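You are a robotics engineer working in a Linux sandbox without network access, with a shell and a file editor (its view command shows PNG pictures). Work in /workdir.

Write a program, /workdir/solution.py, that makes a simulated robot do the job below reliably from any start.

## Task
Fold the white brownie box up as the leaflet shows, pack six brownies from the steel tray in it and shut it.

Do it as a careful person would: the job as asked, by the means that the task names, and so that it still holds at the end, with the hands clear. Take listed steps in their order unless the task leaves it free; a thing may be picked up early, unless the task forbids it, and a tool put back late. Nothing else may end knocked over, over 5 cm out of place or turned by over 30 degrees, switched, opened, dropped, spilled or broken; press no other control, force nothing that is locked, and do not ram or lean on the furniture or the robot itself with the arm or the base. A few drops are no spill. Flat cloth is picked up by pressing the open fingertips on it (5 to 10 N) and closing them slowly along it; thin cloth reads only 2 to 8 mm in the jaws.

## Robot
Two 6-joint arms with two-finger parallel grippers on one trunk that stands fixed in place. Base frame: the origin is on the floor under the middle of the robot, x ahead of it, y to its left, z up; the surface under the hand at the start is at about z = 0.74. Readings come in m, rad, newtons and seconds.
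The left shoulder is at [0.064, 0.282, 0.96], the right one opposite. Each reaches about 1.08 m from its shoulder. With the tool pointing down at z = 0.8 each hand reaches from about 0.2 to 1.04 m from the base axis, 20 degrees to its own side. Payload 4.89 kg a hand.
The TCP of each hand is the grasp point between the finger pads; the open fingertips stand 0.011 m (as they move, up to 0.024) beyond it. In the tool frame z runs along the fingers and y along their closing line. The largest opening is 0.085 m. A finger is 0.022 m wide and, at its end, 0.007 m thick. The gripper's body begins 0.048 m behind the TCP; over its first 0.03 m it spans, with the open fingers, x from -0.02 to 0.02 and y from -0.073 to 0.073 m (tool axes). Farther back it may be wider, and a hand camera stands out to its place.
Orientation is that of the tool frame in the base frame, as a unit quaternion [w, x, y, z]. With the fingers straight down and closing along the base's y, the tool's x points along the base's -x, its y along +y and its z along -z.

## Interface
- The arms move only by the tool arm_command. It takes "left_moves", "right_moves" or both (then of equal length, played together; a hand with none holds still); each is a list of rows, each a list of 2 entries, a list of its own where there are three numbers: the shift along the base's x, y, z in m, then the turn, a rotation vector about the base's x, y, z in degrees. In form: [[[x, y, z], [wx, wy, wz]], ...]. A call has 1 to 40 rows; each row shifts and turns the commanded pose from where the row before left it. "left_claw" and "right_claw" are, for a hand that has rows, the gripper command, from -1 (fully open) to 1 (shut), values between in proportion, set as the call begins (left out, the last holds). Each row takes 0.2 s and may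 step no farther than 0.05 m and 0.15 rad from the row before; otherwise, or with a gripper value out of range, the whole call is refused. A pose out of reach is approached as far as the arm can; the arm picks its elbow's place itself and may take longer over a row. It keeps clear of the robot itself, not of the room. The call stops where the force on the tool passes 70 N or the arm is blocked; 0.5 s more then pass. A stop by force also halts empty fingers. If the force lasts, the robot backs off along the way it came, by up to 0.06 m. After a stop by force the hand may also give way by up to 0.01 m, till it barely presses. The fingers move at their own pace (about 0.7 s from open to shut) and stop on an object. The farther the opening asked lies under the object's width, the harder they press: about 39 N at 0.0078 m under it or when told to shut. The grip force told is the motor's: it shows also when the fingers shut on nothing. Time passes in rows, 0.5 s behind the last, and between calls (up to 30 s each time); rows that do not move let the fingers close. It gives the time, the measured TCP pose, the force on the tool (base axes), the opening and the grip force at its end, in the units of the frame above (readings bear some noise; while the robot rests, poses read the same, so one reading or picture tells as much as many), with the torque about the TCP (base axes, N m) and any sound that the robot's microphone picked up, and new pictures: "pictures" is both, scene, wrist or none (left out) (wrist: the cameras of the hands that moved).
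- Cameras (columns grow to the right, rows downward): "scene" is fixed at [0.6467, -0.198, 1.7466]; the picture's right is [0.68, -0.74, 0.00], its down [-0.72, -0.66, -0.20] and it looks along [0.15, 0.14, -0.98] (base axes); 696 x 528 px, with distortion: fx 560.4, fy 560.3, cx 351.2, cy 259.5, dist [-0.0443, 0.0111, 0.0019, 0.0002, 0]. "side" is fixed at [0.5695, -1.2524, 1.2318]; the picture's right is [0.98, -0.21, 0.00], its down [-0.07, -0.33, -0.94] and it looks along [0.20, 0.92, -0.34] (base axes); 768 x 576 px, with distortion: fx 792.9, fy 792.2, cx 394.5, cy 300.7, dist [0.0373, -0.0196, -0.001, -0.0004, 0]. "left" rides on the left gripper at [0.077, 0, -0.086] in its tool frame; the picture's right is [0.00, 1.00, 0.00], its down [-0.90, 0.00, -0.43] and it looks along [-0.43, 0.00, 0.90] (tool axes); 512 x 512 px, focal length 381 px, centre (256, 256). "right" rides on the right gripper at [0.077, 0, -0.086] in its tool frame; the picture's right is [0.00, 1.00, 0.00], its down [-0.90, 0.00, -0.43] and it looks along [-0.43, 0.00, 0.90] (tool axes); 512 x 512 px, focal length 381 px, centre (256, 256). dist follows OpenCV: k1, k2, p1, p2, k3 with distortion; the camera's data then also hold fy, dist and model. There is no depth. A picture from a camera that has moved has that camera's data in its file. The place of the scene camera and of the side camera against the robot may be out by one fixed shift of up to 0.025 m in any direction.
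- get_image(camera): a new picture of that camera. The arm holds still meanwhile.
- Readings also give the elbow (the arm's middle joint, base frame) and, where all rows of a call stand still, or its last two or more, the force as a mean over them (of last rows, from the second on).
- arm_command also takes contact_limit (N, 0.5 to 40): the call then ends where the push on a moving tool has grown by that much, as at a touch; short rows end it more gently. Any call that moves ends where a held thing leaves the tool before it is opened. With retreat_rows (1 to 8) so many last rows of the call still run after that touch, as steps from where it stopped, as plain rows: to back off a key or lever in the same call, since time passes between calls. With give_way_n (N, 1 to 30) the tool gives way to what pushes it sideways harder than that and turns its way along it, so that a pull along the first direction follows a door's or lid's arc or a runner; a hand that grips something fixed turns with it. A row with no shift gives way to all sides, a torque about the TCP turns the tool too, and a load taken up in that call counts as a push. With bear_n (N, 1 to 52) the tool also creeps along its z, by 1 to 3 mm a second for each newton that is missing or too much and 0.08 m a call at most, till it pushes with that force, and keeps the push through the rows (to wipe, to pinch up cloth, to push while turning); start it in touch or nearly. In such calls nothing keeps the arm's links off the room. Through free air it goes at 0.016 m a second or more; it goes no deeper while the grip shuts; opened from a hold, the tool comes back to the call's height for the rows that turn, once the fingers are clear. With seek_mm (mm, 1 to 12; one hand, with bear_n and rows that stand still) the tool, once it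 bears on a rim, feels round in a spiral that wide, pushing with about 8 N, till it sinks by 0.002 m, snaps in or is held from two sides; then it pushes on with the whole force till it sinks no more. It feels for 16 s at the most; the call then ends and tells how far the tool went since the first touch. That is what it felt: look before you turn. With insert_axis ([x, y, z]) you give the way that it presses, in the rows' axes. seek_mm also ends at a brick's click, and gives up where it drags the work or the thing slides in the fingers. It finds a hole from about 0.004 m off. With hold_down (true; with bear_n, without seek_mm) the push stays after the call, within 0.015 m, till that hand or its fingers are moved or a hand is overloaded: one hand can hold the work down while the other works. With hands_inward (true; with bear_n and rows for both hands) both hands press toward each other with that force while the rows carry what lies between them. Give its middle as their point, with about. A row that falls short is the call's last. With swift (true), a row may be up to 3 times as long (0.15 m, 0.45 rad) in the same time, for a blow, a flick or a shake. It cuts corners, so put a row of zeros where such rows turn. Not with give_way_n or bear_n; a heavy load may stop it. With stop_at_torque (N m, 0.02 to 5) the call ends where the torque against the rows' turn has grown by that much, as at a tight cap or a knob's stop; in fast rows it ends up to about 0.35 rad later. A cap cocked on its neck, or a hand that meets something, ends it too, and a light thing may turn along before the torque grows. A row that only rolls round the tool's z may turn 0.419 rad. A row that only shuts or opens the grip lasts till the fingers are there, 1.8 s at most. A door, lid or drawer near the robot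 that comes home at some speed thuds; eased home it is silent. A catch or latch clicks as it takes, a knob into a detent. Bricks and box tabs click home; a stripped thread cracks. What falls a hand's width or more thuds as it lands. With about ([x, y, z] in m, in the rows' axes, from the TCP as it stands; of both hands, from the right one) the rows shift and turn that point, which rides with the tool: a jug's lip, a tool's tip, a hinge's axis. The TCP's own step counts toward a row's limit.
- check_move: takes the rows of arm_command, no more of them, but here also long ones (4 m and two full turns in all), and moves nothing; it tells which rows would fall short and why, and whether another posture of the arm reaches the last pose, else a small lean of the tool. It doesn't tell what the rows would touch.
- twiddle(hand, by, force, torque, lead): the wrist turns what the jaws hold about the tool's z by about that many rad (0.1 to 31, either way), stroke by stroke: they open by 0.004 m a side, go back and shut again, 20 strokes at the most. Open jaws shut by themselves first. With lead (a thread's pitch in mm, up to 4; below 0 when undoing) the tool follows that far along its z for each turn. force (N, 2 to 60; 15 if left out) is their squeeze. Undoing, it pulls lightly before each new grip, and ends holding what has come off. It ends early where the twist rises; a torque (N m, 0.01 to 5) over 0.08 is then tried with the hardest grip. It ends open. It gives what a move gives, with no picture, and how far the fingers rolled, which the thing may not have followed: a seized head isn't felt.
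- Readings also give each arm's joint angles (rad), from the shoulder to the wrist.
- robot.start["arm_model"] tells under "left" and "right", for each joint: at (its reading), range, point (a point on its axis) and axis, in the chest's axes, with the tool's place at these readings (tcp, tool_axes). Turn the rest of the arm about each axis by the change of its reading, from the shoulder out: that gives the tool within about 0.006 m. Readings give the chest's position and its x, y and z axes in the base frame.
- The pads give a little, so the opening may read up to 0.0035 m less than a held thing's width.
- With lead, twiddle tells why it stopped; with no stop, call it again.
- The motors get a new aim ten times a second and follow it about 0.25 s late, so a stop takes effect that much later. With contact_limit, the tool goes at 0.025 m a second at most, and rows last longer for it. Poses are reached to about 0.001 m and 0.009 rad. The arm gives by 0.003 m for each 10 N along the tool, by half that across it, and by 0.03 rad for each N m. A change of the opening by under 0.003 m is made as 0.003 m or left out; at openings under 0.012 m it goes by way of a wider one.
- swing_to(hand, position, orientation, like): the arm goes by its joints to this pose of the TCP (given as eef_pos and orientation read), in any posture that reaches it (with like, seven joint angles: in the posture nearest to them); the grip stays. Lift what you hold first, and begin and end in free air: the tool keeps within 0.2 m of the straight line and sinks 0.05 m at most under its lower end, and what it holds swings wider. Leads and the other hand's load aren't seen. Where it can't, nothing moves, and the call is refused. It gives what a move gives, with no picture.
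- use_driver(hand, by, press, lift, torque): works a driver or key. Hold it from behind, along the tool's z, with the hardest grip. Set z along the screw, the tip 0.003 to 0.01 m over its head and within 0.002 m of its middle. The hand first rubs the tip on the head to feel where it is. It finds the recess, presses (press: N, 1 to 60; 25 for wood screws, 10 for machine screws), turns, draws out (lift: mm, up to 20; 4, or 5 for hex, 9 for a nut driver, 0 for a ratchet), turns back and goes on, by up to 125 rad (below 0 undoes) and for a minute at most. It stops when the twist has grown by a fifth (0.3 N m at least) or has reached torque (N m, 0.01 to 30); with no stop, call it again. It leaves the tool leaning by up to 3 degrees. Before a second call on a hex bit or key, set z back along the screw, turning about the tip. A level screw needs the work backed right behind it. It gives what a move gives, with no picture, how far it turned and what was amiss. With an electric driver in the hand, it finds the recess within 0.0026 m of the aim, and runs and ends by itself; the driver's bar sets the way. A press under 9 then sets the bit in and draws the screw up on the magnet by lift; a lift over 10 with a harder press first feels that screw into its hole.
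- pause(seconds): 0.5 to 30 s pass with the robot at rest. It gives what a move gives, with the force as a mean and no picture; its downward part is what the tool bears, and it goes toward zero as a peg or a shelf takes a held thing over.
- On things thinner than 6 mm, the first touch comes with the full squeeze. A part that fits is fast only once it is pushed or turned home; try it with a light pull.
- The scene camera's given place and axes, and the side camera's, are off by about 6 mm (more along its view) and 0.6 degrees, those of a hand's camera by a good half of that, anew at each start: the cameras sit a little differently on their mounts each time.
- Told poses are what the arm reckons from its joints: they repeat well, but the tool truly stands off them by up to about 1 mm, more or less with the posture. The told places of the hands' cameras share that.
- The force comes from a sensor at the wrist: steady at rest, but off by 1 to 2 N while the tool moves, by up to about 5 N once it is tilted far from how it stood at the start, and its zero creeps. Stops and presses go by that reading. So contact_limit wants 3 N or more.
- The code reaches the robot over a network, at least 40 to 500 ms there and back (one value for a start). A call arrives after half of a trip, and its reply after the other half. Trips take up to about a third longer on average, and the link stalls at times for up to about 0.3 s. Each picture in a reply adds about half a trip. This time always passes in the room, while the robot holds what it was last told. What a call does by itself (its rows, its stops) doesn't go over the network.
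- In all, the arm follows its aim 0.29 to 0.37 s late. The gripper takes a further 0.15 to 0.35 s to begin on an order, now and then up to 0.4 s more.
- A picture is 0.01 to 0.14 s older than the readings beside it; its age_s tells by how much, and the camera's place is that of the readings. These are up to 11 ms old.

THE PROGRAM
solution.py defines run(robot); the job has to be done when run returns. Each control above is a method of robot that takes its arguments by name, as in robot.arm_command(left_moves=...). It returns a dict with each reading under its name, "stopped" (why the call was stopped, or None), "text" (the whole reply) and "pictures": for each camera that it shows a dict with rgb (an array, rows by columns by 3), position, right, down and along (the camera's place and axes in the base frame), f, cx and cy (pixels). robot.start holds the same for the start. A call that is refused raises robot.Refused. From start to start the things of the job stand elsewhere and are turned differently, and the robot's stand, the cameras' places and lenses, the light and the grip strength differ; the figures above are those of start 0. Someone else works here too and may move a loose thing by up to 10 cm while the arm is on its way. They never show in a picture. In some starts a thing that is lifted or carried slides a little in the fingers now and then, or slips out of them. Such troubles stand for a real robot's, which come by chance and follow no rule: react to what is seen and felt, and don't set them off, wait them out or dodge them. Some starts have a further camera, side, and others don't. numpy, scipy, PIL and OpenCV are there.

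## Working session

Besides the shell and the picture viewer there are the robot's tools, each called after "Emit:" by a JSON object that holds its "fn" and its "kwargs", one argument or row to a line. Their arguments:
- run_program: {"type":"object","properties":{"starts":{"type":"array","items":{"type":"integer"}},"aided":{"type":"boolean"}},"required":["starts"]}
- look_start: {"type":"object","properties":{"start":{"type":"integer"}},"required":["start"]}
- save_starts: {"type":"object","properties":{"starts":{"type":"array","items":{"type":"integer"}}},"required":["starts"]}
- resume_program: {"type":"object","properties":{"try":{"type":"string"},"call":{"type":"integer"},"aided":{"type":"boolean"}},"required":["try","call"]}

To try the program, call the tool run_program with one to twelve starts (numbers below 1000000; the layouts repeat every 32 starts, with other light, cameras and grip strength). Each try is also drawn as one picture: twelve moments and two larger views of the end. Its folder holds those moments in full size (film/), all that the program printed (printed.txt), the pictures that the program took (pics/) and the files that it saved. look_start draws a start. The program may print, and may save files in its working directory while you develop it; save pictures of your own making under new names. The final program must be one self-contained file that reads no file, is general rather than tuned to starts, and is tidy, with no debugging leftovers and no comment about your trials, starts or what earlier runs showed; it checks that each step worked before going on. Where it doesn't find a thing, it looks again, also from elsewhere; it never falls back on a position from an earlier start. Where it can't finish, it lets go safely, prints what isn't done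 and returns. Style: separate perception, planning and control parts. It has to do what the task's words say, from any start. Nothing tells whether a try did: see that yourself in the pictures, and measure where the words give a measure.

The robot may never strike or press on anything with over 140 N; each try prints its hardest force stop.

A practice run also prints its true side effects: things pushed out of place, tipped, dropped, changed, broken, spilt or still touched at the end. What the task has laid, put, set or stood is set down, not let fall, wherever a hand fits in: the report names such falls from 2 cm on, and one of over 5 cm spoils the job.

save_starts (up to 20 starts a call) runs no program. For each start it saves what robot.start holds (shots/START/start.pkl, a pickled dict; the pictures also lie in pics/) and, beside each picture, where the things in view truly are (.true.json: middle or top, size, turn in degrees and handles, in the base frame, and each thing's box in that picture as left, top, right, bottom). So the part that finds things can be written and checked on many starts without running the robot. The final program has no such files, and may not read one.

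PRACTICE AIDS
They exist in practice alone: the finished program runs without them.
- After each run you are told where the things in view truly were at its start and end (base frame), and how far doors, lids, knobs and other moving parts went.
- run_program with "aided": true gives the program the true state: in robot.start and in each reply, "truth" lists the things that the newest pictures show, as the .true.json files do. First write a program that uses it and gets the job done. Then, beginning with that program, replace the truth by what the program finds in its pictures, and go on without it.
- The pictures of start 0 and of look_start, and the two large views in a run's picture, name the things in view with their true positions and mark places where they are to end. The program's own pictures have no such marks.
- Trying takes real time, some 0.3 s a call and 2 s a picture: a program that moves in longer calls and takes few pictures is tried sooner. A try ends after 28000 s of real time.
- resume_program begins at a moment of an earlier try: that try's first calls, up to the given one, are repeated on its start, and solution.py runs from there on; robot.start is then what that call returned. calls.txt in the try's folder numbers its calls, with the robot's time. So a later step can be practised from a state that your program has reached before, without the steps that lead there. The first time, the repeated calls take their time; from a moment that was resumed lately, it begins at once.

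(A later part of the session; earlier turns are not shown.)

```bash
cd /workdir && cat src/d_control.py src/z_dev.py
```

```text
# ======================================================================================
# Control
# ======================================================================================

ROW_TIME = 0.2
FAST, STEADY, SLOW = 0.22, 0.09, 0.04      # speeds in m/s
STILL = [[0, 0, 0], [0, 0, 0]]


def row_between(a, b):
    return [(b.p - a.p).tolist(), Rotation.from_matrix(b.R @ a.R.T).as_rotvec(degrees=True).tolist()]


def subdivide(paths, speed):
    """The poses of the hands after each row, when they pass their waypoints together."""
    stations = []
    for k in range(1, max(map(len, paths.values()))):
        legs = {}
        for hand, path in paths.items():
            start, goal = (path[min(i, len(path) - 1)] for i in (k - 1, k))
            legs[hand] = (start, *np.array(row_between(start, goal)))
        count = 1 + int(max(max(np.linalg.norm(shift) / (speed * ROW_TIME), np.linalg.norm(spin) / 8.4)
                            for _, shift, spin in legs.values()))
        stations += [{hand: Pose(start.p + part * shift, turn(spin, part) @ start.R)
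                      for hand, (start, shift, spin) in legs.items()}
                     for part in np.arange(1, count + 1) / count]
    return stations


class Rig:
    """Moves the hands through poses in the base frame and takes their pictures."""

    def __init__(self, robot):
        self.robot, self.reading = robot, robot.start
        self.arms = {hand: Arm(robot.start, hand) for hand in HANDS}
        self.mounts = {hand: np.zeros(6) for hand in HANDS}
        self.aim = {hand: self.pose(hand) for hand in HANDS}
        self.pressing = set()

    def pose(self, hand):
        w, x, y, z = self.reading[f"{hand}_orientation"]
        return Pose(self.reading[f"{hand}_eef_pos"], Rotation.from_quat([x, y, z, w]).as_matrix())

    def force(self, hand):
        return np.array(self.reading[f"{hand}_wrist_force"])

    def opening(self, hand):
        return self.reading[f"{hand}_grip_width"]

    def holds(self, hand):
        return self.reading[f"{hand}_grasp_force"] > 0.45

    def reaches(self, hand, poses):
        return all(self.arms[hand].spare(pose) > 0.012 for pose in poses)

    def view(self, hand, reply):
        bodies = [self.pose(owner) @ hull for owner in HANDS
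                  for hull in finger_hulls(self.opening(owner)) + WRIST_HULLS * (owner != hand)]
        return View(reply["pictures"][hand], hand, self.mounts[hand], bodies)

    def look(self, hand):
        return self.view(hand, self.robot.get_image(camera=hand))

    def command(self, rows, openings, **options):
        """One call of the arms; gives why it stopped early, or None."""
        for hand in rows:
            options[f"{hand}_moves"] = rows[hand]
            if hand in openings:
                options[f"{hand}_claw"] = float(np.clip(1 - 2 * openings[hand] / MAX_OPENING, -1, 1))
        self.reading = self.robot.arm_command(**options)
        stopped = self.reading["stopped"]
        for hand in HANDS:
            # A hand that bears on something stands off its aim; a free one is at it.
            if stopped or np.linalg.norm(self.force(hand)) < 3 or ("bear_n" in options and hand in rows):
                self.aim[hand] = self.pose(hand)
        return stopped

    def move(self, paths, speed=FAST, openings=(), carrying=False, **options):
        """Takes the hands through their lists of poses together; True if a touch or a loss ended it."""
        for hand in self.pressing & set(paths):
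            self.ease_off(hand)
        stations = subdivide({hand: [self.aim[hand]] + paths[hand] for hand in paths}, speed)
        while stations:
            batch, stations = stations[:40], stations[40:]
            rows = {hand: [row_between(a[hand], b[hand]) for a, b in zip([self.aim] + batch, batch)]
                    for hand in paths}
            self.aim.update(batch[-1])
            stopped = self.command(rows, openings, **options)
            if stopped and "left the tool" in stopped:
                if carrying:
                    return True
                # Card that the fingers only touched counts as held; going on is what is meant.
                done = int(re.search(r"stopped in row (\d+)", self.reading["text"]).group(1))
                stations = batch[done - 1:] + stations
            elif stopped and "contact_limit" in options:
                return True
            elif stopped:
                raise Failure(f"an arm was stopped: {stopped}")
            rest = {hand: [self.aim[hand]] + [station[hand] for station in stations[:1]] for hand in paths}
            stations = subdivide(rest, 1.1 * speed) + stations[1:]
        return False

    def grip(self, hand, opening):
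        self.command({hand: [STILL]}, {hand: opening})

    def press_down(self, hand, force):
        """Bears straight down with this force, and keeps it up till the hand is moved again."""
        self.pressing.add(hand)
        for _ in range(5):
            self.command({hand: [STILL] * 5}, {}, bear_n=force, hold_down=True, insert_axis=[0, 0, -1])
            if self.force(hand)[2] > 0.85 * force:
                return
        raise Failure(f"the {hand} hand found nothing to press on")

    def ease_off(self, hand):
        """Lifts a pressing hand free; till then its aim lies under the surface."""
        self.pressing.remove(hand)
        self.command({hand: [[[0, 0, 0.01], [0, 0, 0]]] * 3}, {})




# ---------------- development tail ----------------
import pickle as _pk, time as _tm, traceback as _tb, sys as _sys, os as _os
np.set_printoptions(precision=4, suppress=True, linewidth=200)
_log = open('log.txt', 'w'); _t0 = _tm.time(); _S = dict(n=0, truth={}, box=None, job=None, shown={}, views=0)
def note(*a): print(*a, file=_log, flush=True)
_NAMES = {'right': 'near', 'left': 'far'}
def _short(n): return ''.join(w[0] for w in n.split()) if ' ' in n else n
def _take(r):
    for x in r.get('truth') or []:
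        if x['name'] == 'white brownie box': _S['box'] = x
        elif 'now' in x: _S['truth'][' '.join(_NAMES.get(w, w) for w in x['name'].split()[3:])] = x['now']
    _S['brownies'] = [x for x in r.get('truth') or [] if x['name'] == 'brownie']
class _Proxy:
    def __init__(s, robot): s.r = robot; s.start = robot.start; s.Refused = robot.Refused
    def __getattr__(s, name):
        def call(**kw):
            r = getattr(s.r, name)(**kw); _S['n'] += 1; _take(r); job = _S['job']
            f = _sys._getframe(1); chain = []
            while f:
                if isinstance(f.f_locals.get('self'), Job) and f.f_code.co_name not in ('go', 'w'): chain.append(f.f_code.co_name)
                f = f.f_back
            if name != 'arm_command': return r
            o = ['#%d %.0fs %s' % (_S['n'], r['t'], chain[0] if chain else '')]
            for h in HANDS:
                if h + '_moves' not in kw and np.linalg.norm(np.subtract(r[h + '_wrist_force'], _S['shown'].get(h, 0))) > 5: o.append('%s:F(%.0f %.0f %.0f)' % (h[0], *r[h + '_wrist_force'])); _S['shown'][h] = r[h + '_wrist_force']
                if h + '_moves' in kw:
                    _S['shown'][h] = r[h + '_wrist_force']
                    p = job.box.inverse() @ np.array(r[h + '_eef_pos']) * 1000
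                    o.append('%s(%.0f %.0f %.1f) F(%.0f %.0f %.0f) w%.1f' % (h[0].upper(), *p, *r[h + '_wrist_force'], 1000 * r[h + '_grip_width']) + (' g%.0f' % r[h + '_grasp_force'] if r[h + '_grip_width'] > 0.001 and r[h + '_grasp_force'] > 0.6 else ''))
            b = _S['box']
            if b:
                e = 'B(%.0f %.0f %.0f y%.0f t%.0f)' % (*(1000 * (np.array(b['centre']) - job.box.p - [0, 0, .001])), wrap(b['yaw'] + 180 - job.box.yaw), b['tilt'])
                e = e.replace('-0 ', '0 ')
                if e != _S['shown'].get('B'): o.append(e); _S['shown']['B'] = e
            for k, v in _S['truth'].items():
                if abs(v - _S['shown'].get(k, 0)) > 1.5: o.append('%s=%.0f' % (_short(k), v)); _S['shown'][k] = v
            o += [l.replace('; the commanded pose is now the measured one', '')[:170] for l in r['text'].split('\n') if l and not l.startswith(('t:', 'left_', 'right_', 'chest')) and 'joints allow' not in l]
            note(*o)
            return r
        return call
def _wrap(cls, name, after):
    f = getattr(cls, name)
    def w(self, *a, **k):
        r = f(self, *a, **k); after(self, r, *a); return r
    setattr(cls, name, w)
def _keep(self, v, *a):
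    job = _S['job']; _S['views'] += 1
    _pk.dump(dict(pic=a[1]['pictures'][a[0]], hand=a[0], clear=v.clear.astype(bool), mount=self.mounts[a[0]], box=(job.box.p, job.box.R), folds=dict(job.folds), truth=dict(_S['truth']), tbox=_S['box'], brownies=_S.get('brownies')), open('v%03d.pkl' % _S['n'], 'wb'))
_wrap(Rig, 'view', _keep)
_mf = measure_fold
def measure_fold(views, box, folds, name, *a):
    r = _mf(views, box, folds, name, *a); note('   fold', name, '%.0f (%.2f)' % r, 'true', _S['truth'].get(name)); return r
_bm = box_match
def box_match(view, box, *a):
    r = _bm(view, box, *a); b = _S['box']
    note('   match %.2f' % r, box.p[:2], '%.1f' % box.yaw, 'err', b and np.round(1000 * (box.p[:2] - b['centre'][:2]), 1)); return r
def snap(*cams):
    for c in cams or ('side',):
        try: _S['job'].rig.robot.get_image(camera=c)
        except Exception as e: note('no picture', e)
def _plain(x):
    if isinstance(x, Pose): return ('Pose', x.p, x.R)
    if isinstance(x, list): return [_plain(y) for y in x]
    return x
def _unplain(x):
    if isinstance(x, tuple) and x and isinstance(x[0], str) and x[0] == 'Pose': return Pose(*x[1:])
    if isinstance(x, list): return [_unplain(y) for y in x]
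    return x
def _save(job, name):
    _pk.dump(dict(job={k: _plain(v) for k, v in job.__dict__.items() if k != 'rig'}, mounts=job.rig.mounts, pressing=job.rig.pressing, arms={h: a.__dict__ for h, a in job.rig.arms.items()}, n=_S['n'], truth=_S['truth']), open('state_%s.pkl' % name, 'wb'))
def run(robot):
    st = RESUME and _pk.load(open('/workdir/runs/%s/state_%s.pkl' % RESUME, 'rb'))
    if st: Arm.__init__ = lambda s, start, h: s.__dict__.update(st['arms'][h])
    job = _S['job'] = Job(_Proxy(robot)); _take(robot.start)
    todo = [s[1] if isinstance(s, tuple) else s for s in Job.STEPS]; names = [s.__name__ for s in todo]
    if st:
        job.__dict__.update({k: _unplain(v) for k, v in st['job'].items()}); job.rig.mounts = st['mounts']; job.rig.pressing = st.get('pressing', set()); _S['n'] = st['n']; _S['truth'] = {**st['truth'], **_S['truth']}
    try:
        for k in range(names.index(RESUME[1]) if st and RESUME[1] in names else names.index(FIRST) if FIRST else 0, len(names)):
            _save(job, names[k]); note('==', names[k], 'after call', _S['n'], 'real %.0f' % (_tm.time() - _t0))
            todo[k](job)
            if names[k] == 'survey': note('edge', job.table_edge, 'mounts', job.rig.mounts)
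            if names[k] == LAST: break
        _save(job, names[k + 1] if k + 1 < len(names) else 'end'); note('== end after call', _S['n'])
    except Exception:
        note(''.join(_tb.format_exc().splitlines(True)[-7:])); snap('side', 'scene')
    note('real %.0f' % (_tm.time() - _t0), {_short(k): round(v) for k, v in _S['truth'].items()})
```

```bash
cd /workdir && cat src/e_job.py
```

```text
# ======================================================================================
# The job
# ======================================================================================

class Job:
    def __init__(self, robot):
        self.rig = Rig(robot)
        self.box = Pose.flat(0.8, -0.15, TABLE_HEIGHT, 0)
        self.folds = {}
        self.table_edge = self.tray = None

    # ---- moves in the box frame ----

    def go(self, speed=FAST, openings=(), left=None, right=None, **options):
        paths = {hand: [self.box @ pose for pose in path]
                 for hand, path in zip(HANDS, (left, right)) if path}
        return self.rig.move(paths, speed, openings, **options)

    def here(self, hand):
        return self.box.inverse() @ self.rig.aim[hand]

    def hop(self, hand, goal, height):
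        """A path up to this height of the TCP, across, and down to the goal."""
        return [pose.shifted(max(0, height - pose.p[2]) * Z) for pose in (self.here(hand), goal)] + [goal]

    def within_reach(self, hand, choices):
        """The first of these paths that the hand can follow."""
        for path in choices:
            if self.rig.reaches(hand, [self.box @ pose for pose in path]):
                return path
        raise Failure(f"the work is out of the {hand} hand's reach")

    def left_over(self, u, v, least_lean=30):
        """The left hand standing on the card here, leaned out of the right one's way."""
        poses = (standing(u, v, CARD, axes(toward - 90, lean, toward))
                 for lean in range(least_lean, 46, 5) for toward in (105, 120, 135))
        return self.within_reach("left", ([pose, pose.shifted(0.07 * Z)] for pose in poses))[0]

    def pin(self, hand, pose, height, gap=0.004, force=30):
        """Pins the box to the table with the shut fingers at this pose."""
        self.go(openings={hand: 0}, **{hand: self.hop(hand, pose.shifted((gap + 0.012) * Z), height)})
        self.go(SLOW, **{hand: [pose.shifted(gap * Z)]})
        self.rig.press_down(hand, force)

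    # ---- looking ----

    def relocate(self, view, span=0.016, yaw_span=4, loose=()):
        """Finds the box in a view by the panels whose place is known; False if it isn't there."""
        unknown = ["floor"] + [name for other in loose for name in carried_by(other)]
        box, model = self.box, (self.folds, [name for name in PANELS if name not in unknown])
        if span > 0.016:
            box = search_box(view, box, *model, span, yaw_span, 0.01)
        fits = [fit_box([view], guess, *model) for guess in (box, search_box(view, box, *model, 0.016, 4, 0.004))]
        matches = [box_match(view, fit, *model) for fit in fits]
        if max(matches) < 0.5:
            return False
        self.box = fits[np.argmax(matches)]
        return True

    def locate(self, loose=(), v=-0.08):
        """Looks at the box from above, finds it anew and measures the loose folds in their ranges."""
        for distance in (0.4, 0.47):
            pose = viewpoint(v * V, distance, axes(-self.box.yaw))
            up, *path = self.hop("right", pose, 0.095 if self.folds else 0.04)
            self.go(right=[up])
            self.go(openings={"right": MAX_OPENING}, right=path)
            view = self.rig.look("right")
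            if self.relocate(view, loose=loose) or self.relocate(view, 0.15, 40, loose):
                return self.measure(view, dict(loose))
        raise Failure("the box is lost from sight")

    def measure(self, view, loose):
        for name, (low, high) in loose.items():
            names = [other for other in carried_by(name) if other == name or other not in loose]
            self.folds[name], score = measure_fold([view], self.box, self.folds, name, low, high, names)

    def find_blank(self):
        view, guess = self.rig.view("right", self.rig.reading), self.box
        for x, y in ((0, 0), (0, 0.15), (0, -0.2), (-0.15, 0), (0.1, 0)):
            if self.relocate(view, 0.24, 60):
                return view
            self.box = guess.shifted(vec(x, y, 0))
            self.go(right=[viewpoint(vec(0, -0.06, 0), 0.44, axes())])
            view = self.rig.look("right")
        raise Failure("the flat box is not in sight")

    def find_tray(self):
        """Gives the places of the brownies on the tray."""
        aim = guess = self.box.p + vec(-0.02, 0.33, 0)
        for x, y in ((-0.12, 0.05), (0.1, 0.05), (0, 0.15), (0, -0.08), (0, 0)):
            self.rig.move({"left": [viewpoint(aim, 0.38, axes())]})
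            found = find_brownies(self.rig.look("left"), self.box.p[2] + TRAY_FLOOR, aim, 0.25)
            if len(found) >= BROWNIE_COUNT:
                return found
            aim = np.mean([place.p for place in found], 0) if found else guess + vec(x, y, 0)
            aim = aim + vec(0.02, 0.1 * y, 0)
        raise Failure("the tray with the brownies is not in sight")

    # ---- steps ----

    def survey(self):
        """Finds blank, tray and table edge, and from the blank how the right camera sits."""
        rig = self.rig
        views = [self.find_blank()]
        for spin, x in ((80, -0.1), (-80, -0.1), (-80, -0.2), (-80, -0.28)):
            aim = self.box.p + vec(x, -0.08, 0)
            rig.move({"right": [viewpoint(aim, 0.34, axes(spin))]})
            before = self.box
            views.append(rig.look("right"))
            if not self.relocate(views[-1]):
                self.relocate(views[-1], 0.13, 35)
            if np.linalg.norm(self.box.p - before.p) > 0.025:
                views = views[-1:]
            if len(views) > 2:
                self.box = fit_box(views, self.box, {}, PANELS, rig.mounts, (16, 10, 5, 3, 2))
                edges = [find_table_edge(view, self.box) for view in views[-2:]]
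                if any(edges):
                    self.table_edge = np.mean([edge for edge in edges if edge])
                    break
        else:
            raise Failure("the edge of the table is not in sight")
        self.go(right=[viewpoint(vec(0, -0.22, 0), 0.34, axes(-self.box.yaw))])
        self.go(left=[viewpoint(vec(0, 0.11, 0), 0.28, axes(-self.box.yaw))])
        views.append(rig.look("left"))
        self.box = fit_box(views, self.box, {}, PANELS, rig.mounts, (16, 10, 5, 3, 2))
        self.tray = tray_corners(self.find_tray())

    def drag(self, shift):
        """Slides the box by this shift (base frame) with the fingertips pressed on its floor."""
        grips = (standing(0.01, -0.065, CARD, axes(-self.box.yaw, lean, 200)) for lean in (0, 15, 30))
        above, grip = self.within_reach("right", ([g.shifted(0.04 * Z), g] for g in grips))
        self.go(openings={"right": 0}, right=self.hop("right", grip.shifted(0.016 * Z), above.p[2]))
        self.go(SLOW, right=[grip.shifted(0.002 * Z)])
        self.rig.command({"right": [STILL] * 2}, {}, bear_n=14)
        self.rig.move({"right": [self.rig.aim["right"].shifted(DRAG_SLIP * shift)]}, STEADY, bear_n=14)
        self.box = self.box.shifted(shift)
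        self.locate()

    def square_up(self):
        push, swing = squaring_push(self.box.yaw)
        self.go(openings={"right": 0}, right=self.hop("right", push[0].shifted(0.012 * Z), 0.07))
        self.go(SLOW, right=push[:1])
        self.go(SLOW, right=push, contact_limit=8)
        self.box = self.box @ swing
        self.locate()

    def slide_to_edge(self):
        goal = work_place(self.box, self.table_edge, self.tray)
        # It needs room to turn, both from the tray and from the edge.
        room = abs(sin(self.box.yaw)) * vec(0.1, -0.04, 0)
        self.drag(goal.p + room + 0.01 * U - self.box.p)
        for _ in range(7):
            shift = goal.p - self.box.p
            if abs(self.box.yaw) > 2:
                self.square_up()
            elif abs(shift[0]) > 0.004 or not -0.008 < shift[1] < 0.025:
                self.drag(shift)
            else:
                return
        raise Failure("the flat box could not be slid to the table's edge")

    def crease_side(self, side):
        self.go(SLOW, right=side_arc(side, 140, 168, 0) + side_arc(side, 168, 168, 0))
        self.go(STEADY, right=side_arc(side, 168, 80, 0))
        self.folds.update({f"{side} side": 90, f"{side} front ear": -45, f"{side} back ear": -45})

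    def raise_far_side(self):
        arc = self.within_reach("right", (side_arc("far", 30, 140, lean) for lean in range(30, 9, -4)))
        ramp = standing(SIDE_U + 0.043, -0.045, 0.003, arc[0].R)
        beside = ramp.shifted(0.022 * U)
        tipper = self.left_over(-0.115, 0.06)
        self.go(openings={"left": 0, "right": 0}, right=self.hop("right", beside.shifted(0.02 * Z), 0.1),
                left=self.hop("left", tipper.shifted(0.015 * Z), 0.08))
        self.go(SLOW, left=[tipper.shifted(vec(0.006, 0, -0.015))], right=[beside])
        self.go(SLOW, left=[self.here("left"), tipper.shifted(vec(0.008, 0, 0.005))], right=[ramp])
        self.box = self.box @ Pose(-0.009 * U)
        self.pin("left", self.left_over(0, 0.055), 0.06, gap=0.012)
        self.go(STEADY, right=arc)
        self.crease_side("far")
        self.locate({"far side": (0, 110)})

    def raise_near_side(self):
        arc = side_arc("near", -10, 140, 45)
        self.go(openings={"right": 0}, right=self.hop("right", arc[0].shifted(-0.03 * U), 0.11))
        self.go(STEADY, right=arc)
        self.crease_side("near")
        self.locate({f"{side} side": (0, 110) for side in SIGN})

    def fold_ears(self):
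        for place in ("back", "front"):
            if place == "front":
                self.pin("left", self.left_over(0.01, 0.188, 35), 0.05)
            for side in SIGN:
                name = f"{side} {place} ear"
                sweep = ear_sweep(name, self.folds)
                self.go(openings={"right": EAR_SWEEP}, right=self.hop("right", sweep[0], 0.1))
                self.go(STEADY, right=sweep[:-1])
                self.go(STEADY, right=sweep[-1:])
                self.rig.grip("right", EAR_PINCH)
                self.go(SLOW, right=[sweep[-1].shifted(0.045 * Z)])
                self.folds[name] = 85
            self.locate({**{f"{side} side": (40, 110) for side in SIGN},
                         **{f"{side} {place} ear": (0, 140) for side in SIGN}})

    def raise_front_wall(self):
        self.go(openings={"right": 0}, right=self.hop("right", standing(0.005, -0.05, 0.02, axes(0, 30, -90)), 0.1))
        self.pin("right", standing(0.005, -0.06, CARD, axes(0, 30, -90)), 0)
        edge_u = self.table_edge - (self.box @ (0.2 * V))[0]
        arc = front_wall_arc(edge_u, 30)
        self.go(left=self.hop("left", arc[0].shifted(0.025 * V + 0.03 * Z), 0.05))
        self.go(SLOW, left=[arc[0].shifted(0.025 * V)])
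        self.go(STEADY, left=arc)

    def lock_front_wall(self):
        roll = [roll_over(over, STRADDLE)[0] for over in steps(15, 95)]
        self.go(STEADY, {"left": STRADDLE}, left=roll[:1] * 3)
        self.go(SLOW, left=roll)
        for over in (110, 125, 140):
            pose, opening = roll_over(over)
            self.go(SLOW, {"left": opening}, left=[pose] * 2)
        pinch = hand_at(vec(-0.01, WALL_V + CARD / 2 - 0.017, 0.006), axes(), 0.034)
        self.go(SLOW, {"left": 0.034}, left=[pinch])
        self.go(STEADY, right=[self.here("right").shifted(0.02 * Z)])
        self.rig.grip("left", 0.006)
        self.box = self.box @ Pose(-0.012 * V)
        self.rig.grip("left", 0.03)
        self.folds.update(rolled(180))
        self.go(left=self.hop("left", self.left_over(0, 0.2).shifted(0.07 * Z), 0.1))
        self.locate()

    def seat_tabs(self):
        self.pin("right", standing(0.0, WALL_V - 0.005, WALL_HEIGHT + CARD, axes()), 0.1)
        self.go(STEADY, right=[self.here("right").shifted(0.03 * Z)])

    def raise_back_wall(self):
        arc = back_wall_arc(-4, 104)
        self.go(openings={"right": 0}, right=self.hop("right", arc[0].shifted(-0.03 * V), 0.11))
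        self.pin("left", self.left_over(0.02, -0.035), 0.1, force=38)
        self.go(STEADY, right=arc + back_wall_arc(104, 24))
        self.go(right=[self.here("right").shifted(-0.07 * V - 0.02 * U)])
        self.locate({"back wall": (0, 70)}, -0.2)

    def twist(self, there, back):
        """Takes a panel of the lid between the fingers and turns it there and part way back."""
        self.go(openings={"right": 0.05}, right=self.hop("right", drawn_back(there[0], 0.06), 0.2))
        self.go(STEADY, right=there[:1])
        self.rig.grip("right", FORK)
        self.go(STEADY, right=there + back)
        self.rig.grip("right", 0.016)
        self.go(STEADY, right=[drawn_back(self.here("right"), 0.06)])

    def fold_wings(self):
        for side in SIGN:
            self.twist(wing_twist(side, self.folds, 0, 110), wing_twist(side, self.folds, 110, 55))
        self.twist(flap_twist(self.folds, 0, 115), flap_twist(self.folds, 115, 60))
        self.folds.update({"near wing": 55, "far wing": 55, "flap": 55})
        self.locate({"back wall": (0, 70), "flap": (0, 100), "near wing": (0, 120), "far wing": (0, 120)}, -0.2)

    def crease_wings(self):
        for side in ("far", "near"):
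            crease = wing_crease(side, self.folds["back wall"])
            self.go(openings={"right": 0}, right=self.hop("right", crease[0].shifted(SIGN[side] * 0.01 * U), 0.18))
            self.go(STEADY, right=crease)
            self.go(STEADY, right=[wing_push(side, 0, angle) for angle in steps(178, 70)])
            self.folds[f"{side} wing"] = 90
            self.folds["back wall"] = 0
        self.locate({"flap": (20, 100), "near wing": (40, 120), "far wing": (40, 120)}, -0.2)

    def slide_to_tray(self):
        self.folds.update({"flap": 55, "near wing": 90, "far wing": 90})
        goal = vec(self.table_edge + 0.1, self.tray[:, 1].min() - 0.155, self.box.p[2])
        self.go(left=self.hop("left", Pose(vec(0, 0.36, 0.22), axes()), 0.12))
        self.drag(goal - self.box.p)

    def look_at_brownies(self):
        """The brownies in and round the box (box frame), from as many places as it takes."""
        found = []
        for u, v in ((0.07, 0.12), (0.15, 0.23), (0, 0), (0, 0.25), (0.15, 0.05)):
            poses = ([viewpoint(vec(u, v, 0), 0.42, axes(-self.box.yaw, lean, 150))] for lean in (0, 10, 20))
            self.go(openings={"left": MAX_OPENING}, left=self.within_reach("left", poses))
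            for place in find_brownies(self.rig.look("left"), self.box.p[2] + TRAY_FLOOR, self.box @ vec(u, v, 0), 0.25):
                place = self.box.inverse() @ place
                if all(np.linalg.norm(place.p - other.p) > 0.025 for other in found):
                    found.append(place)
            if len(found) >= BROWNIE_COUNT:
                break
        return found

    def plan_transfer(self, brownie, others):
        return self.within_reach("left", ([take, leave, take.shifted(0.07 * Z), leave.shifted(0.07 * Z)]
                                          for take, leave in transfers(brownie, others)))

    def transfer(self, brownie, others):
        rig = self.rig
        self.go(left=self.plan_transfer(brownie, others)[2:3])
        near = find_brownies(rig.look("left"), self.box.p[2] + TRAY_FLOOR, self.box @ brownie.p, 0.07)
        near = [self.box.inverse() @ place for place in near]
        near = [place for place in near if np.linalg.norm(place.p - brownie.p) < 0.008]
        if not near:
            return
        take, leave, over_take, over_leave = self.plan_transfer(near[0], others)
        rig.grip("left", BROWNIE_FREE)
        self.go(STEADY, left=[take.shifted(0.022 * Z)])
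        if self.go(SLOW, left=[take], contact_limit=4):
            return self.go(left=[over_take])
        rig.grip("left", BROWNIE_HELD)
        self.go(STEADY, left=[over_take], carrying=True)
        if rig.holds("left"):
            gate = over_leave.shifted(vec(-leave.p[0], 0.06 - leave.p[1], 0))
            self.go(left=[gate, over_leave], carrying=True)
        if rig.holds("left"):
            self.go(STEADY, left=[leave.shifted(0.006 * Z), leave.shifted(0.002 * Z), leave], carrying=True)
        rig.grip("left", BROWNIE_FREE)
        self.go(left=self.hop("left", self.here("left"), 0.1)[:1])

    def pack(self):
        self.go(openings={"right": MAX_OPENING}, right=[viewpoint(vec(0, -0.1, 0), 0.44, axes(0, 20, -90))])
        for _ in range(2 * BROWNIE_COUNT):
            brownies = self.look_at_brownies()
            loose = [brownie for brownie in brownies if not is_packed(brownie)]
            if len(brownies) - len(loose) == BROWNIE_COUNT:
                return
            if loose:
                brownie = min(loose, key=lambda place: np.linalg.norm(place.p))
                self.transfer(brownie, [other for other in brownies if other is not brownie])
        raise Failure("not all brownies are in the box")

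    def lift_lid(self):
        flap = 55
        stop = against("front wall", self.folds, (0, WALL_V + 0.03), FRONT, (0, -FINGER_END, 0))
        lift = [flap_lift(flap, wall) for wall in steps(0, 102, 6)]
        self.go(openings={"right": 0, "left": 0}, right=self.hop("right", lift[0].shifted(-0.03 * V + 0.015 * Z), 0.1),
                left=self.hop("left", stop.shifted(0.015 * V), 0.12))
        self.go(STEADY, left=[stop], right=[lift[0].shifted(-0.02 * V)] + lift)
        self.go(STEADY, right=lift[:1:-1])
        self.go(STEADY, right=[self.here("right").shifted(-0.04 * V)])

    def lower_lid(self):
        push = [lid_push(angle) for angle in steps(8, 138, 5)]
        self.go(STEADY, right=[push[0].shifted(-0.05 * V)] + push[:17])
        self.go(SLOW, right=push[17:])
        self.rig.grip("right", CLASP)
        self.go(SLOW, right=[lid_clasp(angle) for angle in (56, 60, 66)])

    def tuck_flap(self):
        self.go(STEADY, left=[self.here("left").shifted(0.05 * V + 0.01 * Z)])
        self.go(STEADY, left=self.hop("left", flap_tuck(62, 40), 0.17))
        self.go(SLOW, left=[flap_tuck(66, flap) for flap in steps(60, 112)])
        for lid in (72, 76, 80):
            self.go(SLOW, left=[flap_tuck(lid, 112)], right=[lid_clasp(lid)])
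        self.go(SLOW, left=[self.here("left").shifted(0.015 * V + 0.003 * Z)])

    def press_lid(self):
        top = standing(0, 0.06, WALL_HEIGHT + CARD, FRONT)
        self.go(STEADY, left=self.hop("left", top.shifted(0.03 * Z), 0.13))
        self.go(SLOW, left=[top.shifted(-0.002 * Z)])
        self.go(STEADY, right=[drawn_back(self.here("right"), 0.08)])
        self.go(left=self.hop("left", Pose(vec(0, 0.3, 0.22), axes()), 0.16))
        self.folds.update({"back wall": 90, "lid": 90, "flap": 90})
        self.go(openings={"right": MAX_OPENING}, right=self.hop("right", viewpoint(0.04 * Z, 0.32, axes(0, 25, 180)), 0.2))
        self.measure(self.rig.look("right"), {"lid": (30, 95)}); snap()

    STEPS = (survey, slide_to_edge, raise_far_side, raise_near_side, fold_ears, raise_front_wall, lock_front_wall,
             seat_tabs, raise_back_wall, fold_wings, crease_wings, slide_to_tray, pack, lift_lid, lower_lid, tuck_flap, press_lid)


def run(robot):
    job = Job(robot)
    for step in Job.STEPS:
        step(job)
```

```bash
cd /workdir; ls tools runs; cat tools/build.py tools/s.sh tools/p.sh tools/ed.py; cat src/x.py
```

```text
runs:
003_start0
004_start0
005_start0
006_start0
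007_start0
008_start0
009_start0
010_start0
011_start0
012_start19
012_start8
013_start19
014_start19
014_start4
015_start19
016_start19
017_start19
018_start19
019_start19
020_start19
021_start19
022_start19
023_start19
024_start19
025_start19
026_start19
027_start19
028_start19
029_start19
030_start19
031_start19
032_start19
033_start19
034_start19
035_start19
036_start19
037_start19
038_start26
038_start3
038_start30
038_start8
039_start26

tools:
all.py
build.py
cam.py
crop.py
ed.py
layouts.pkl
layouts.py
mont.py
p.sh
s.sh
show.py
t_brownie.py
t_find.py
table.py
import sys,pickle,glob
# build.py final | build.py dev [from=RUN:step] [first=step] [last=step]
src=''.join(open(f'/workdir/src/{n}.py').read().rstrip('\n')+'\n\n\n' for n in ('a_model','b_see','c_plan','d_control','e_job')).rstrip('\n')+'\n'
o=dict(a.split('=') for a in sys.argv[2:])
if sys.argv[1]=='dev':
    r=None
    if 'from' in o:
        n,s=o['from'].split(':'); d=glob.glob('/workdir/runs/%03d_start%s'%(int(n.split('_')[0]),(n.split('_')+['*'])[1]))[0]; r=(d.split('/')[-1],s)
        print('resume',r[0],'call',pickle.load(open(f'{d}/state_{s}.pkl','rb'))['n'])
    if 'x' in o: src+='\n\n'+open('/workdir/src/x.py').read()+'\nJob.STEPS=Job.STEPS[:0]+(trial,)\n'
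    src+='\nRESUME, FIRST, LAST = %r, %r, %r\n'%(r,o.get('first'),o.get('last'))+open('/workdir/src/z_dev.py').read()
else:
    src=''.join(l for l in src.splitlines(True) if not l.rstrip().endswith('#DEV'))
open('/workdir/solution.py','w').write(src); compile(src,'s','exec')
#!/bin/bash
# s.sh [run] : short summary
n=${1:-$(ls /workdir/runs | tail -1 | cut -d_ -f1)}
for d in /workdir/runs/${n}_*; do echo "$(basename $d) $(grep '^==' $d/log.txt | tail -1)"; grep '   fold' $d/log.txt | sed -E 's/   fold (.)[a-z]* ?(.?)[a-z]* ?([a-z]?)[a-z]* (-?[0-9]+) \(0?(.*)\) true (-?[0-9]*).*/\1\2\3 \4\/\6(\5)/' | tr '\n' ' '; echo; grep -E "stopped|reach|heard|Failure|Error|RETRY" $d/log.txt | grep -v "held thing" | cut -c1-${2:-200}; cat $d/printed.txt | head -5; tail -1 $d/log.txt | tr -d "',"; done; date
#!/bin/bash
# p.sh [tail lines] : logs of the latest run number
n=$(ls /workdir/runs | tail -1 | cut -d_ -f1)
for d in /workdir/runs/${n}_*; do echo $d; tail -n ${1:-200} $d/log.txt | cut -c1-${2:-250}; done; date
import re
def sub(f,a,b,n=1):
    p='/workdir/src/'+f+'.py'; s=open(p).read()
    assert a in s,('missing',a); assert n!=1 or s.count(a)==1,('many',a)
    open(p,'w').write(s.replace(a,b))
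def put(f,code,after=None):
    """replace (or insert after `after`) each function/method in code"""
    p='/workdir/src/'+f+'.py'; s=open(p).read()
    code=code.strip('\n'); ind=re.match(' *',code).group()
    gap='\n\n' if ind else '\n\n\n'
    for part in re.split(r'\n+(?=%sdef )'%ind,code):
        name=re.match(r' *def (\w+)',part).group(1)
        def span(name):
            m=re.search(r'^%sdef %s\(.*\n(?:(?:%s +.*)?\n)*'%(ind,name,ind),s,re.M)
            return m and (m.start(),m.start()+len(m.group().rstrip('\n')))
        sp=span(name)
        if sp: s=s[:sp[0]]+part+s[sp[1]:]
        else:
            e=span(after)[1]; s=s[:e]+gap+part+s[e:]
        after=name
    open(p,'w').write(s)
def drop(f,name,ind=''):
    p='/workdir/src/'+f+'.py'; s=open(p).read()
    m=re.search(r'^%sdef %s\(.*\n(?:(?:%s +.*)?\n)*'%(ind,name,ind),s,re.M)
    open(p,'w').write(s[:m.start()]+s[m.end():])
def trial(self):
    arc = side_arc("near", -10, 120, 45)
    self.go(openings={"right": 0}, right=self.hop("right", arc[0].shifted(-0.03 * U), 0.11))
    self.go(STEADY, right=arc)
    for a, t in ((120, 0), (120, 10), (168, 0), (168, 5), (168, 0), (180, 0), (180, 5)):
        note(a, t)
        self.go(STEADY, right=side_arc("near", 110, min(a, 140), 0))
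        if a > 140: self.go(SLOW, right=side_arc("near", 140, a, 0) + side_arc("near", a, a, 0))
        if t: self.rig.robot.pause(seconds=t)
        self.go(STEADY, right=side_arc("near", a, 50, 0))
```

View /workdir/start0/pics/000_scene.png

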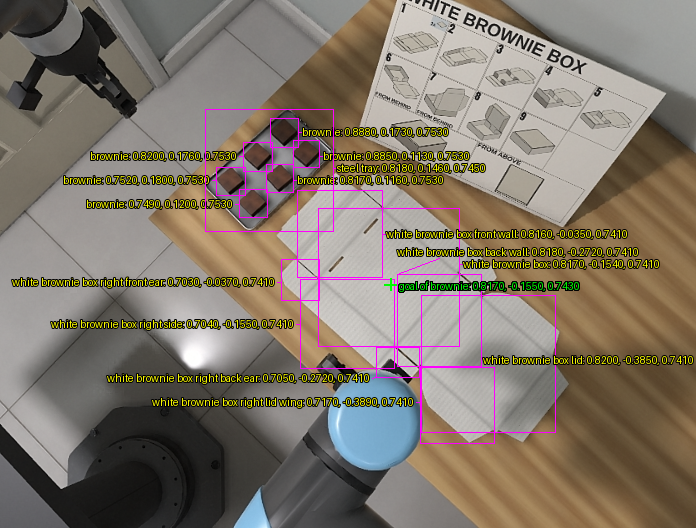

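```bash
cd /workdir && ls view | head -80; tools/s.sh 038; cat runs/039_start26/log.txt | cut -c1-200
```

```text
a.png
b.png
scenes0.png
scenes1.png
038_start26 == lock_front_wall after call 94 real 294
fs 79/77(.44) ns 91/83(.60) fs 79/77(.48) ns 92/83(.54) fs 79/78(.71) nbe 86/84(.54) fbe 86/84(.81) ns 84/84(.79) fs 78/78(.90) nfe 85/86(.66) ffe 84/85(.79) 
    raise Failure("the box is lost from sight")
<run_path>.Failure: the box is lost from sight
real 349 {nbe: 84 ns: 88 nlw: 0 bw: -1 lid: 3 nfe: 89 fw: 88 fbe: 84 flw: 0 fs: 88 lf: 0 wt: 38 iw: 108 ffe: 89}
038_start3 == survey after call 0 real 0

    raise Failure("the edge of the table is not in sight")
<run_path>.Failure: the edge of the table is not in sight
real 17 {nlw: 0 nbe: 0 lid: 0 bw: 0 ns: 0 lf: 0 flw: 0 fbe: 0 nfe: 0 fs: 0 fw: 0}
038_start30 == lock_front_wall after call 94 real 332
fs 80/79(.49) ns 85/85(.36) fs 81/79(.49) ns 92/85(.59) fs 78/79(.76) nbe 86/85(.59) fbe 88/86(.80) ns 92/86(.49) fs 80/79(.90) nfe 85/88(.43) ffe 87/86(.77) 
    raise Failure("the box is lost from sight")
<run_path>.Failure: the box is lost from sight
real 400 {ns: 86 nbe: 84 nfe: 88 nlw: 0 bw: 0 fw: 52 wt: 28 lid: 7 fbe: 87 fs: 80 flw: 0 lf: 0 iw: 70 ffe: 87}
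038_start8 == lock_front_wall after call 100 real 306
fs 83/81(.61) ns 2/0(.61) fs 83/81(.61) ns 86/-0(.10) fs 82/81(.78) nbe -2/0(.43) fbe 85/84(.76) ns 86/-0(.30) fs 82/82(.89) nfe 83/0(.19) ffe 86/86(.76) 
#56 108s raise_near_side R(-165 -48 126.4) F(-0 -1 -0) w0.0 B(1 1 0 y0 t0) right hand out of reach, approached as far as the arm can: row 7 (row 7: the arm would meet the robot's body; short by 0.022 
#57 110s raise_near_side R(-156 -46 45.7) F(-1 -1 0) w0.0 right hand out of reach, approached as far as the arm can: row 5 (row 5: the arm would meet the robot's body; short by 0.005 m and 0.0 rad)
#106 210s lock_front_wall L(-9 64 79.7) F(-4 3 9) w35.3 g3 r:F(-2 1 9) fw=102 stops so far: 1, the hardest at 83 N stopped in row 3 (left hand): the force on the tool passed its limit at 83 N (the rea
    raise Failure(f"an arm was stopped: {stopped}")
<run_path>.Failure: an arm was stopped: stopped in row 3 (left hand): the force on the tool passed its limit at 83 N (the readings are from after the stop); the commanded pose is now the measured one
real 326 {ns: 0 nbe: 0 bw: 0 nfe: 0 fw: 102 fs: 74 wt: 55 fbe: 84 nlw: 0 lid: 0 flw: 0 lf: 0 iw: 20 ffe: 154}
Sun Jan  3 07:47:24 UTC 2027
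== trial after call 49 real 121
#50 96s trial l:F(-7 -3 30) R(-180 -45 -12.1) F(-0 1 -0) w0.0 B(-1 1 0 y0 t0) fbe=-20 fs=78 ffe=-20
#51 100s trial R(-79 -45 60.9) F(-5 -0 -0) w0.0 B(1 1 0 y1 t0) ns=117
120 0
#52 101s trial R(-79 -45 61.4) F(-4 0 1) w0.0
#53 103s trial R(-132 -45 45.9) F(1 -0 0) w0.0 ns=61
120 10
#54 104s trial R(-79 -45 61.3) F(-4 0 -0) w0.0 ns=117
#56 118s trial l:F(-2 -2 30) R(-132 -45 46.5) F(1 -1 1) w0.0 ns=68
168 0
#57 120s trial R(-66 -45 53.0) F(-8 -2 5) w0.0 nbe=-5 ns=138 nfe=-5
#58 122s trial R(-56 -45 38.9) F(-10 -2 22) w0.0 B(3 1 0 y2 t0) nbe=-76 ns=161 nfe=-76
#59 125s trial R(-132 -45 46.6) F(1 -0 0) w0.0 nbe=-37 ns=84 nfe=-37
168 5
#60 127s trial R(-65 -45 52.0) F(-0 -1 3) w0.0 ns=139
#61 129s trial R(-57 -45 38.3) F(-12 -2 23) w0.0 nbe=-78 ns=161 nfe=-78
#63 138s trial R(-133 -45 46.5) F(1 -0 -0) w0.0 B(4 2 0 y2 t0) nbe=-44 ns=95 nfe=-44
168 0
#64 140s trial R(-65 -46 51.2) F(-1 0 2) w0.0 ns=139
#65 141s trial l:F(2 -2 28) R(-57 -44 38.3) F(-13 -4 23) w0.0 nbe=-79 ns=161 nfe=-79
#66 145s trial R(-132 -45 45.9) F(0 -0 0) w0.0 nbe=-45 ns=96 nfe=-45
180 0
#67 147s trial R(-65 -45 51.6) F(-1 -0 2) w0.0 ns=138
#68 149s trial R(-57 -45 37.3) F(-20 -4 43) w0.0 nbe=-79 ns=162 nfe=-79
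#69 152s trial R(-132 -45 45.7) F(1 -0 0) w0.0 nbe=-45 ns=96 nfe=-45
180 5
#70 154s trial R(-65 -45 51.6) F(-0 0 2) w0.0 ns=138
#71 156s trial R(-57 -45 37.1) F(-21 -4 44) w0.0 B(4 2 0 y3 t0) nbe=-79 ns=162 nfe=-79
#73 165s trial R(-132 -45 45.9) F(1 -0 0) w0.0 B(6 2 0 y3 t0) nbe=-45 ns=97 nfe=-45
== end after call 73
real 244 {'nbe': -45, 'ns': 97, 'nlw': 0, 'bw': 0, 'lid': 0, 'nfe': -45, 'fw': 0, 'fbe': -20, 'flw': 0, 'fs': 78, 'lf': 0, 'wt': 0, 'iw': 0, 'ffe': -20}
```

```bash
cd /workdir && cat runs/038_start26/log.txt | cut -c1-190 | head -130
```

```text
== survey after call 0 real 0
   match 0.83 [ 0.762  -0.0983] -34.7 err [ 3.  -2.3]
   match 0.83 [ 0.762  -0.0983] -34.7 err [ 3.  -2.3]
#1 4s survey R(-32 -132 242.3) F(-0 0 1) w85.1 B(-3 2 0 y0 t0)
   match 0.65 [ 0.7602 -0.0937] -34.7 err [1.2 2.3]
   match 0.65 [ 0.7602 -0.0937] -34.7 err [1.2 2.3]
#3 8s survey R(-44 -115 241.6) F(0 -0 0) w85.1 B(-1 -2 0 y0 t0)
   match 0.77 [ 0.7579 -0.101 ] -34.7 err [-1.1 -5. ]
   match 0.77 [ 0.7579 -0.101 ] -34.7 err [-1.1 -5. ]
#5 12s survey R(-9 -226 243.0) F(0 -0 -0) w85.1 B(0 1 0 y0 t0)
#6 15s survey L(3 112 184.6) F(-0 0 0) w85.1
#8 17s find_tray L(-224 247 280.2) F(0 -0 -1) w85.1
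edge 0.5995000000000001 mounts {'left': array([-0.0016, -0.0041, -0.0009, -0.0482,  0.1761,  0.0408]), 'right': array([ 0.0011, -0.0013,  0.0026,  0.3006,  0.0735,  0.3225])}
== slide_to_edge after call 9 real 18
#10 21s drag R(10 -66 43.0) F(0 -0 0) w0.0
#11 22s drag R(10 -65 29.0) F(1 -0 0) w0.0
#12 23s drag R(10 -65 26.6) F(-5 -2 19) w0.0
#13 25s drag R(-26 -101 26.6) F(6 1 14) w0.0 B(-39 -7 0 y-1 t0)
#14 26s locate R(5 -70 31.5) F(1 -0 -0) w0.0 B(8 1 1 y-1 t0)
#15 28s locate R(-21 -96 300.9) F(0 0 -0) w85.1
   match 0.90 [ 0.7203 -0.1046] -35.7 err [ 0.3 -0.6]
   match 0.90 [ 0.7203 -0.1046] -35.7 err [ 0.3 -0.6]
#17 32s square_up R(-145 -260 36.7) F(1 -0 0) w0.0 B(0 1 1 y0 t0)
#18 32s square_up R(-146 -260 25.7) F(0 -0 0) w0.0
#19 44s square_up R(104 -271 24.5) F(-0 -0 0) w0.0 B(58 -17 1 y37 t0)
#20 45s locate R(-138 -260 40.3) F(1 -0 -0) w0.0 B(-6 3 1 y1 t0)
#21 47s locate R(-27 -80 300.0) F(0 -1 -0) w84.8
   match 0.92 [ 0.7799 -0.1233] 1.2 err [ 1.9 -1.3]
   match 0.92 [ 0.7799 -0.1233] 1.2 err [ 1.9 -1.3]
#23 50s drag R(10 -65 42.7) F(0 0 0) w0.0 B(-2 1 1 y0 t0)
#24 51s drag R(10 -65 28.8) F(0 0 0) w0.0
#25 52s drag R(11 -65 26.3) F(-5 -1 18) w0.0 B(-2 1 0 y0 t0)
#26 55s drag R(-139 -16 26.5) F(7 -1 13) w0.0 B(-123 39 0 y-2 t0)
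#27 56s locate R(-8 -59 33.4) F(1 0 -0) w0.0 B(11 -2 1 y-2 t0)
#28 58s locate R(-27 -79 299.8) F(0 -0 0) w85.1
   match 0.75 [ 0.6575 -0.0851] -1.5 err [ 1.5 -1.1]
   match 0.75 [ 0.6575 -0.0851] -1.5 err [ 1.5 -1.1]
#30 61s drag R(10 -65 42.2) F(0 -0 0) w0.0 B(-1 1 1 y0 t0)
#31 62s drag R(10 -65 28.7) F(0 -0 0) w0.0
#32 63s drag R(10 -65 26.5) F(-4 -0 19) w0.0 B(0 1 0 y0 t0)
#33 64s drag R(-1 -62 26.7) F(6 -2 13) w0.0 B(-10 4 0 y-1 t0)
#34 65s locate R(8 -65 32.5) F(1 -0 -0) w0.0 B(2 1 0 y-1 t0)
#35 67s locate R(-27 -80 301.2) F(0 -0 0) w84.8
   match 0.77 [ 0.648  -0.0825] -1.7 err [ 1.  -1.5]
   match 0.77 [ 0.648  -0.0825] -1.7 err [ 1.  -1.5]
== raise_far_side after call 36 real 91
#37 72s raise_far_side L(-118 72 43.1) F(0 -1 1) w0.0 R(161 -45 48.9) F(1 -1 0) w0.0 B(-1 1 0 y0 t0)
#38 73s raise_far_side L(-112 72 11.8) F(0 -0 2) w0.0 R(162 -45 28.9) F(1 -1 0) w0.0 B(-4 1 15 y0 t17)
#39 75s raise_far_side L(-110 71 31.9) F(1 -1 0) w0.0 R(139 -45 29.0) F(1 -1 -0) w0.0 B(-11 1 7 y2 t10)
#40 77s pin L(-2 67 50.5) F(0 -1 1) w0.0 B(-4 1 6 y2 t9)
#41 78s pin L(-3 66 38.9) F(1 -1 1) w0.0 B(-5 1 6 y2 t9)
#42 79s pin L(-3 65 24.4) F(-5 -3 22) w0.0 B(-7 1 0 y0 t0) fs=17
#43 81s pin L(-3 65 24.2) F(-7 -3 29) w0.0
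#44 84s raise_far_side R(65 -45 54.2) F(3 0 4) w0.0 B(-8 1 0 y-1 t0) fs=131
#45 86s crease_side R(58 -44 45.0) F(5 -2 29) w0.0 fbe=-29 fs=148 ffe=-29
#46 88s crease_side R(107 -45 59.2) F(0 -0 -0) w0.0 fbe=-20 fs=78 ffe=-20
#47 90s locate R(108 -44 94.6) F(0 -0 0) w0.0
#48 92s locate R(-26 -82 299.9) F(1 0 0) w85.1
   match 0.80 [ 0.6321 -0.0821] -2.7 err [ 1.1 -1.1]
   match 0.80 [ 0.6321 -0.0821] -2.7 err [ 1.1 -1.1]
   fold far side 79 (0.44) true 77.8
== raise_near_side after call 49 real 134
#50 96s raise_near_side R(-179 -44 -12.7) F(-0 1 0) w0.0 B(-1 1 0 y0 t0)
#51 100s raise_near_side l:F(-2 -1 28) R(-66 -45 53.1) F(-8 0 5) w0.0 B(1 1 0 y1 t0) nbe=-6 ns=138 nfe=-6
#52 102s crease_side R(-55 -45 38.9) F(-10 -2 23) w0.0 B(3 1 0 y2 t0) nbe=-77 ns=161 nfe=-77
#53 105s crease_side R(-107 -46 58.1) F(1 -1 -0) w0.0 nbe=-37 ns=83 nfe=-37
#54 106s locate R(-107 -45 95.0) F(1 -0 -0) w0.0
#55 108s locate R(-27 -82 300.6) F(0 -0 -0) w85.1
   match 0.91 [ 0.6356 -0.0822] -0.9 err [ 0.6 -1.2]
   match 0.91 [ 0.6356 -0.0822] -0.9 err [ 0.6 -1.2]
   fold near side 91 (0.60) true 83.3
   fold far side 79 (0.48) true 77.8
== fold_ears after call 56 real 160
#57 112s fold_ears R(-159 -80 45.3) F(0 -0 0) w65.3 B(-1 1 0 y0 t0)
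#58 116s fold_ears R(-89 -89 48.3) F(0 -2 0) w65.3 nbe=108 ns=89
#59 117s fold_ears R(-79 -64 44.8) F(0 -1 0) w65.3 nbe=130 ns=85
#60 119s fold_ears R(-80 -65 44.8) F(-1 0 0) w17.9 g1 nbe=156 ns=90
#61 121s fold_ears R(-79 -64 91.3) F(0 -0 -0) w17.6 nbe=84 ns=84
#62 124s fold_ears R(164 -81 38.3) F(0 -0 0) w65.6
#63 128s fold_ears R(89 -89 47.2) F(1 -2 0) w65.6 fbe=107 fs=84
#64 129s fold_ears R(79 -65 44.7) F(0 -1 0) w65.6 fbe=128 fs=80
#65 131s fold_ears R(79 -64 45.1) F(1 -1 0) w17.9 g1 fbe=157 fs=89
#66 133s fold_ears R(79 -64 89.9) F(0 -0 -1) w17.6 fbe=85 fs=78
#67 134s locate R(78 -64 94.4) F(1 -0 -0) w17.6
#68 136s locate R(-26 -80 300.6) F(0 -0 -0) w85.1
   match 0.97 [ 0.636  -0.0818] -1.0 err [ 1.  -0.8]
   match 0.97 [ 0.636  -0.0818] -1.0 err [ 1.  -0.8]
   fold near side 92 (0.54) true 83.7
   fold far side 79 (0.71) true 78.2
   fold near back ear 86 (0.54) true 84.2
   fold far back ear 86 (0.81) true 84.5
#70 138s pin L(0 66 39.7) F(0 -1 0) w0.0 B(-2 2 1 y0 t0)
#71 140s pin L(7 202 42.2) F(0 -1 1) w0.0
#72 141s pin L(6 201 31.1) F(0 -1 2) w0.0
#73 143s pin L(7 201 23.7) F(-7 -1 30) w0.0
#74 147s fold_ears R(-159 81 46.4) F(0 -1 1) w65.3
#75 150s fold_ears R(-89 89 48.1) F(1 1 -0) w65.3 ns=90 nfe=112
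#76 151s fold_ears R(-79 64 44.2) F(0 1 0) w65.3 ns=86 nfe=131
#77 153s fold_ears R(-80 64 44.5) F(-2 0 0) w16.8 g2 B(-1 2 1 y0 t0) ns=92 nfe=160
#78 156s fold_ears R(-77 65 89.9) F(0 -0 -0) w19.2 B(0 1 1 y0 t0) ns=84 nfe=87
#79 158s fold_ears R(164 80 38.6) F(1 0 0) w65.6
#80 162s fold_ears R(89 89 47.0) F(1 1 0) w65.6 fs=85 ffe=112
#81 163s fold_ears R(79 64 45.8) F(1 1 0) w65.6 fs=79 ffe=131
#82 164s fold_ears R(79 65 45.7) F(2 -0 1) w18.4 g1 B(0 1 0 y0 t0) fs=89 ffe=157
#83 166s fold_ears R(79 64 90.2) F(1 -0 -1) w17.9 B(0 1 1 y0 t0) fs=79 ffe=86
#84 167s locate R(79 64 94.5) F(0 -0 -0) w17.9
#85 170s locate R(-27 -80 300.3) F(1 -0 0) w85.1
   match 0.89 [ 0.637  -0.0818] -0.6 err [ 1.  -0.8]
   match 0.89 [ 0.637  -0.0818] -0.6 err [ 1.  -0.8]
   fold near side 84 (0.79) true 84.1
   fold far side 78 (0.90) true 78.5
   fold near front ear 85 (0.66) true 86.7
   fold far front ear 84 (0.79) true 85.4
== raise_front_wall after call 86 real 266
#87 174s raise_front_wall R(5 -62 44.2) F(0 -0 1) w0.0 B(-1 1 1 y0 t0)
#88 175s pin R(5 -72 42.6) F(0 -0 0) w0.0
#89 176s pin R(5 -72 30.9) F(1 -0 1) w0.0
#90 178s pin R(5 -72 23.8) F(-9 -1 27) w0.0 B(-1 1 0 y0 t0)
#91 180s raise_front_wall L(7 201 41.0) F(0 -1 1) w0.0 B(-1 1 0 y1 t0)
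#92 182s raise_front_wall L(-65 239 13.0) F(-0 -1 1) w0.0
#93 183s raise_front_wall L(-64 240 -17.6) F(0 -1 1) w0.0 B(0 1 0 y1 t0)
#94 187s raise_front_wall L(-21 113 110.2) F(-1 1 1) w0.0 nfe=89 fw=84 wt=7 iw=6
== lock_front_wall after call 94 real 294
#95 189s lock_front_wall L(-9 117 99.3) F(-0 1 1) w56.0 r:F(-5 -1 30) nfe=97 fw=91 wt=10 iw=8 ffe=93
#96 191s lock_front_wall L(-10 83 66.5) F(-2 0 9) w57.9 g3 wt=18 iw=73
#97 193s lock_front_wall L(-10 77 67.2) F(-2 4 12) w45.6 g5 nfe=94 iw=88
#98 195s lock_front_wall L(-10 75 64.0) F(-5 4 16) w41.9 g8 B(1 1 0 y1 t0) iw=99
#99 196s lock_front_wall L(-10 76 62.1) F(-7 6 25) w35.5 g12 nfe=92 wt=23 iw=104 ffe=92
#100 198s lock_front_wall L(-10 75 43.9) F(-7 6 30) w40.8 g19 nfe=90 fw=89 wt=34 iw=111 ffe=90
#101 199s lock_front_wall l:F(-1 0 1) R(5 -72 41.2) F(1 -1 -0) w0.0 B(0 0 0 y1 t0) stopped in row 3 (left hand): the held thing left the tool
```

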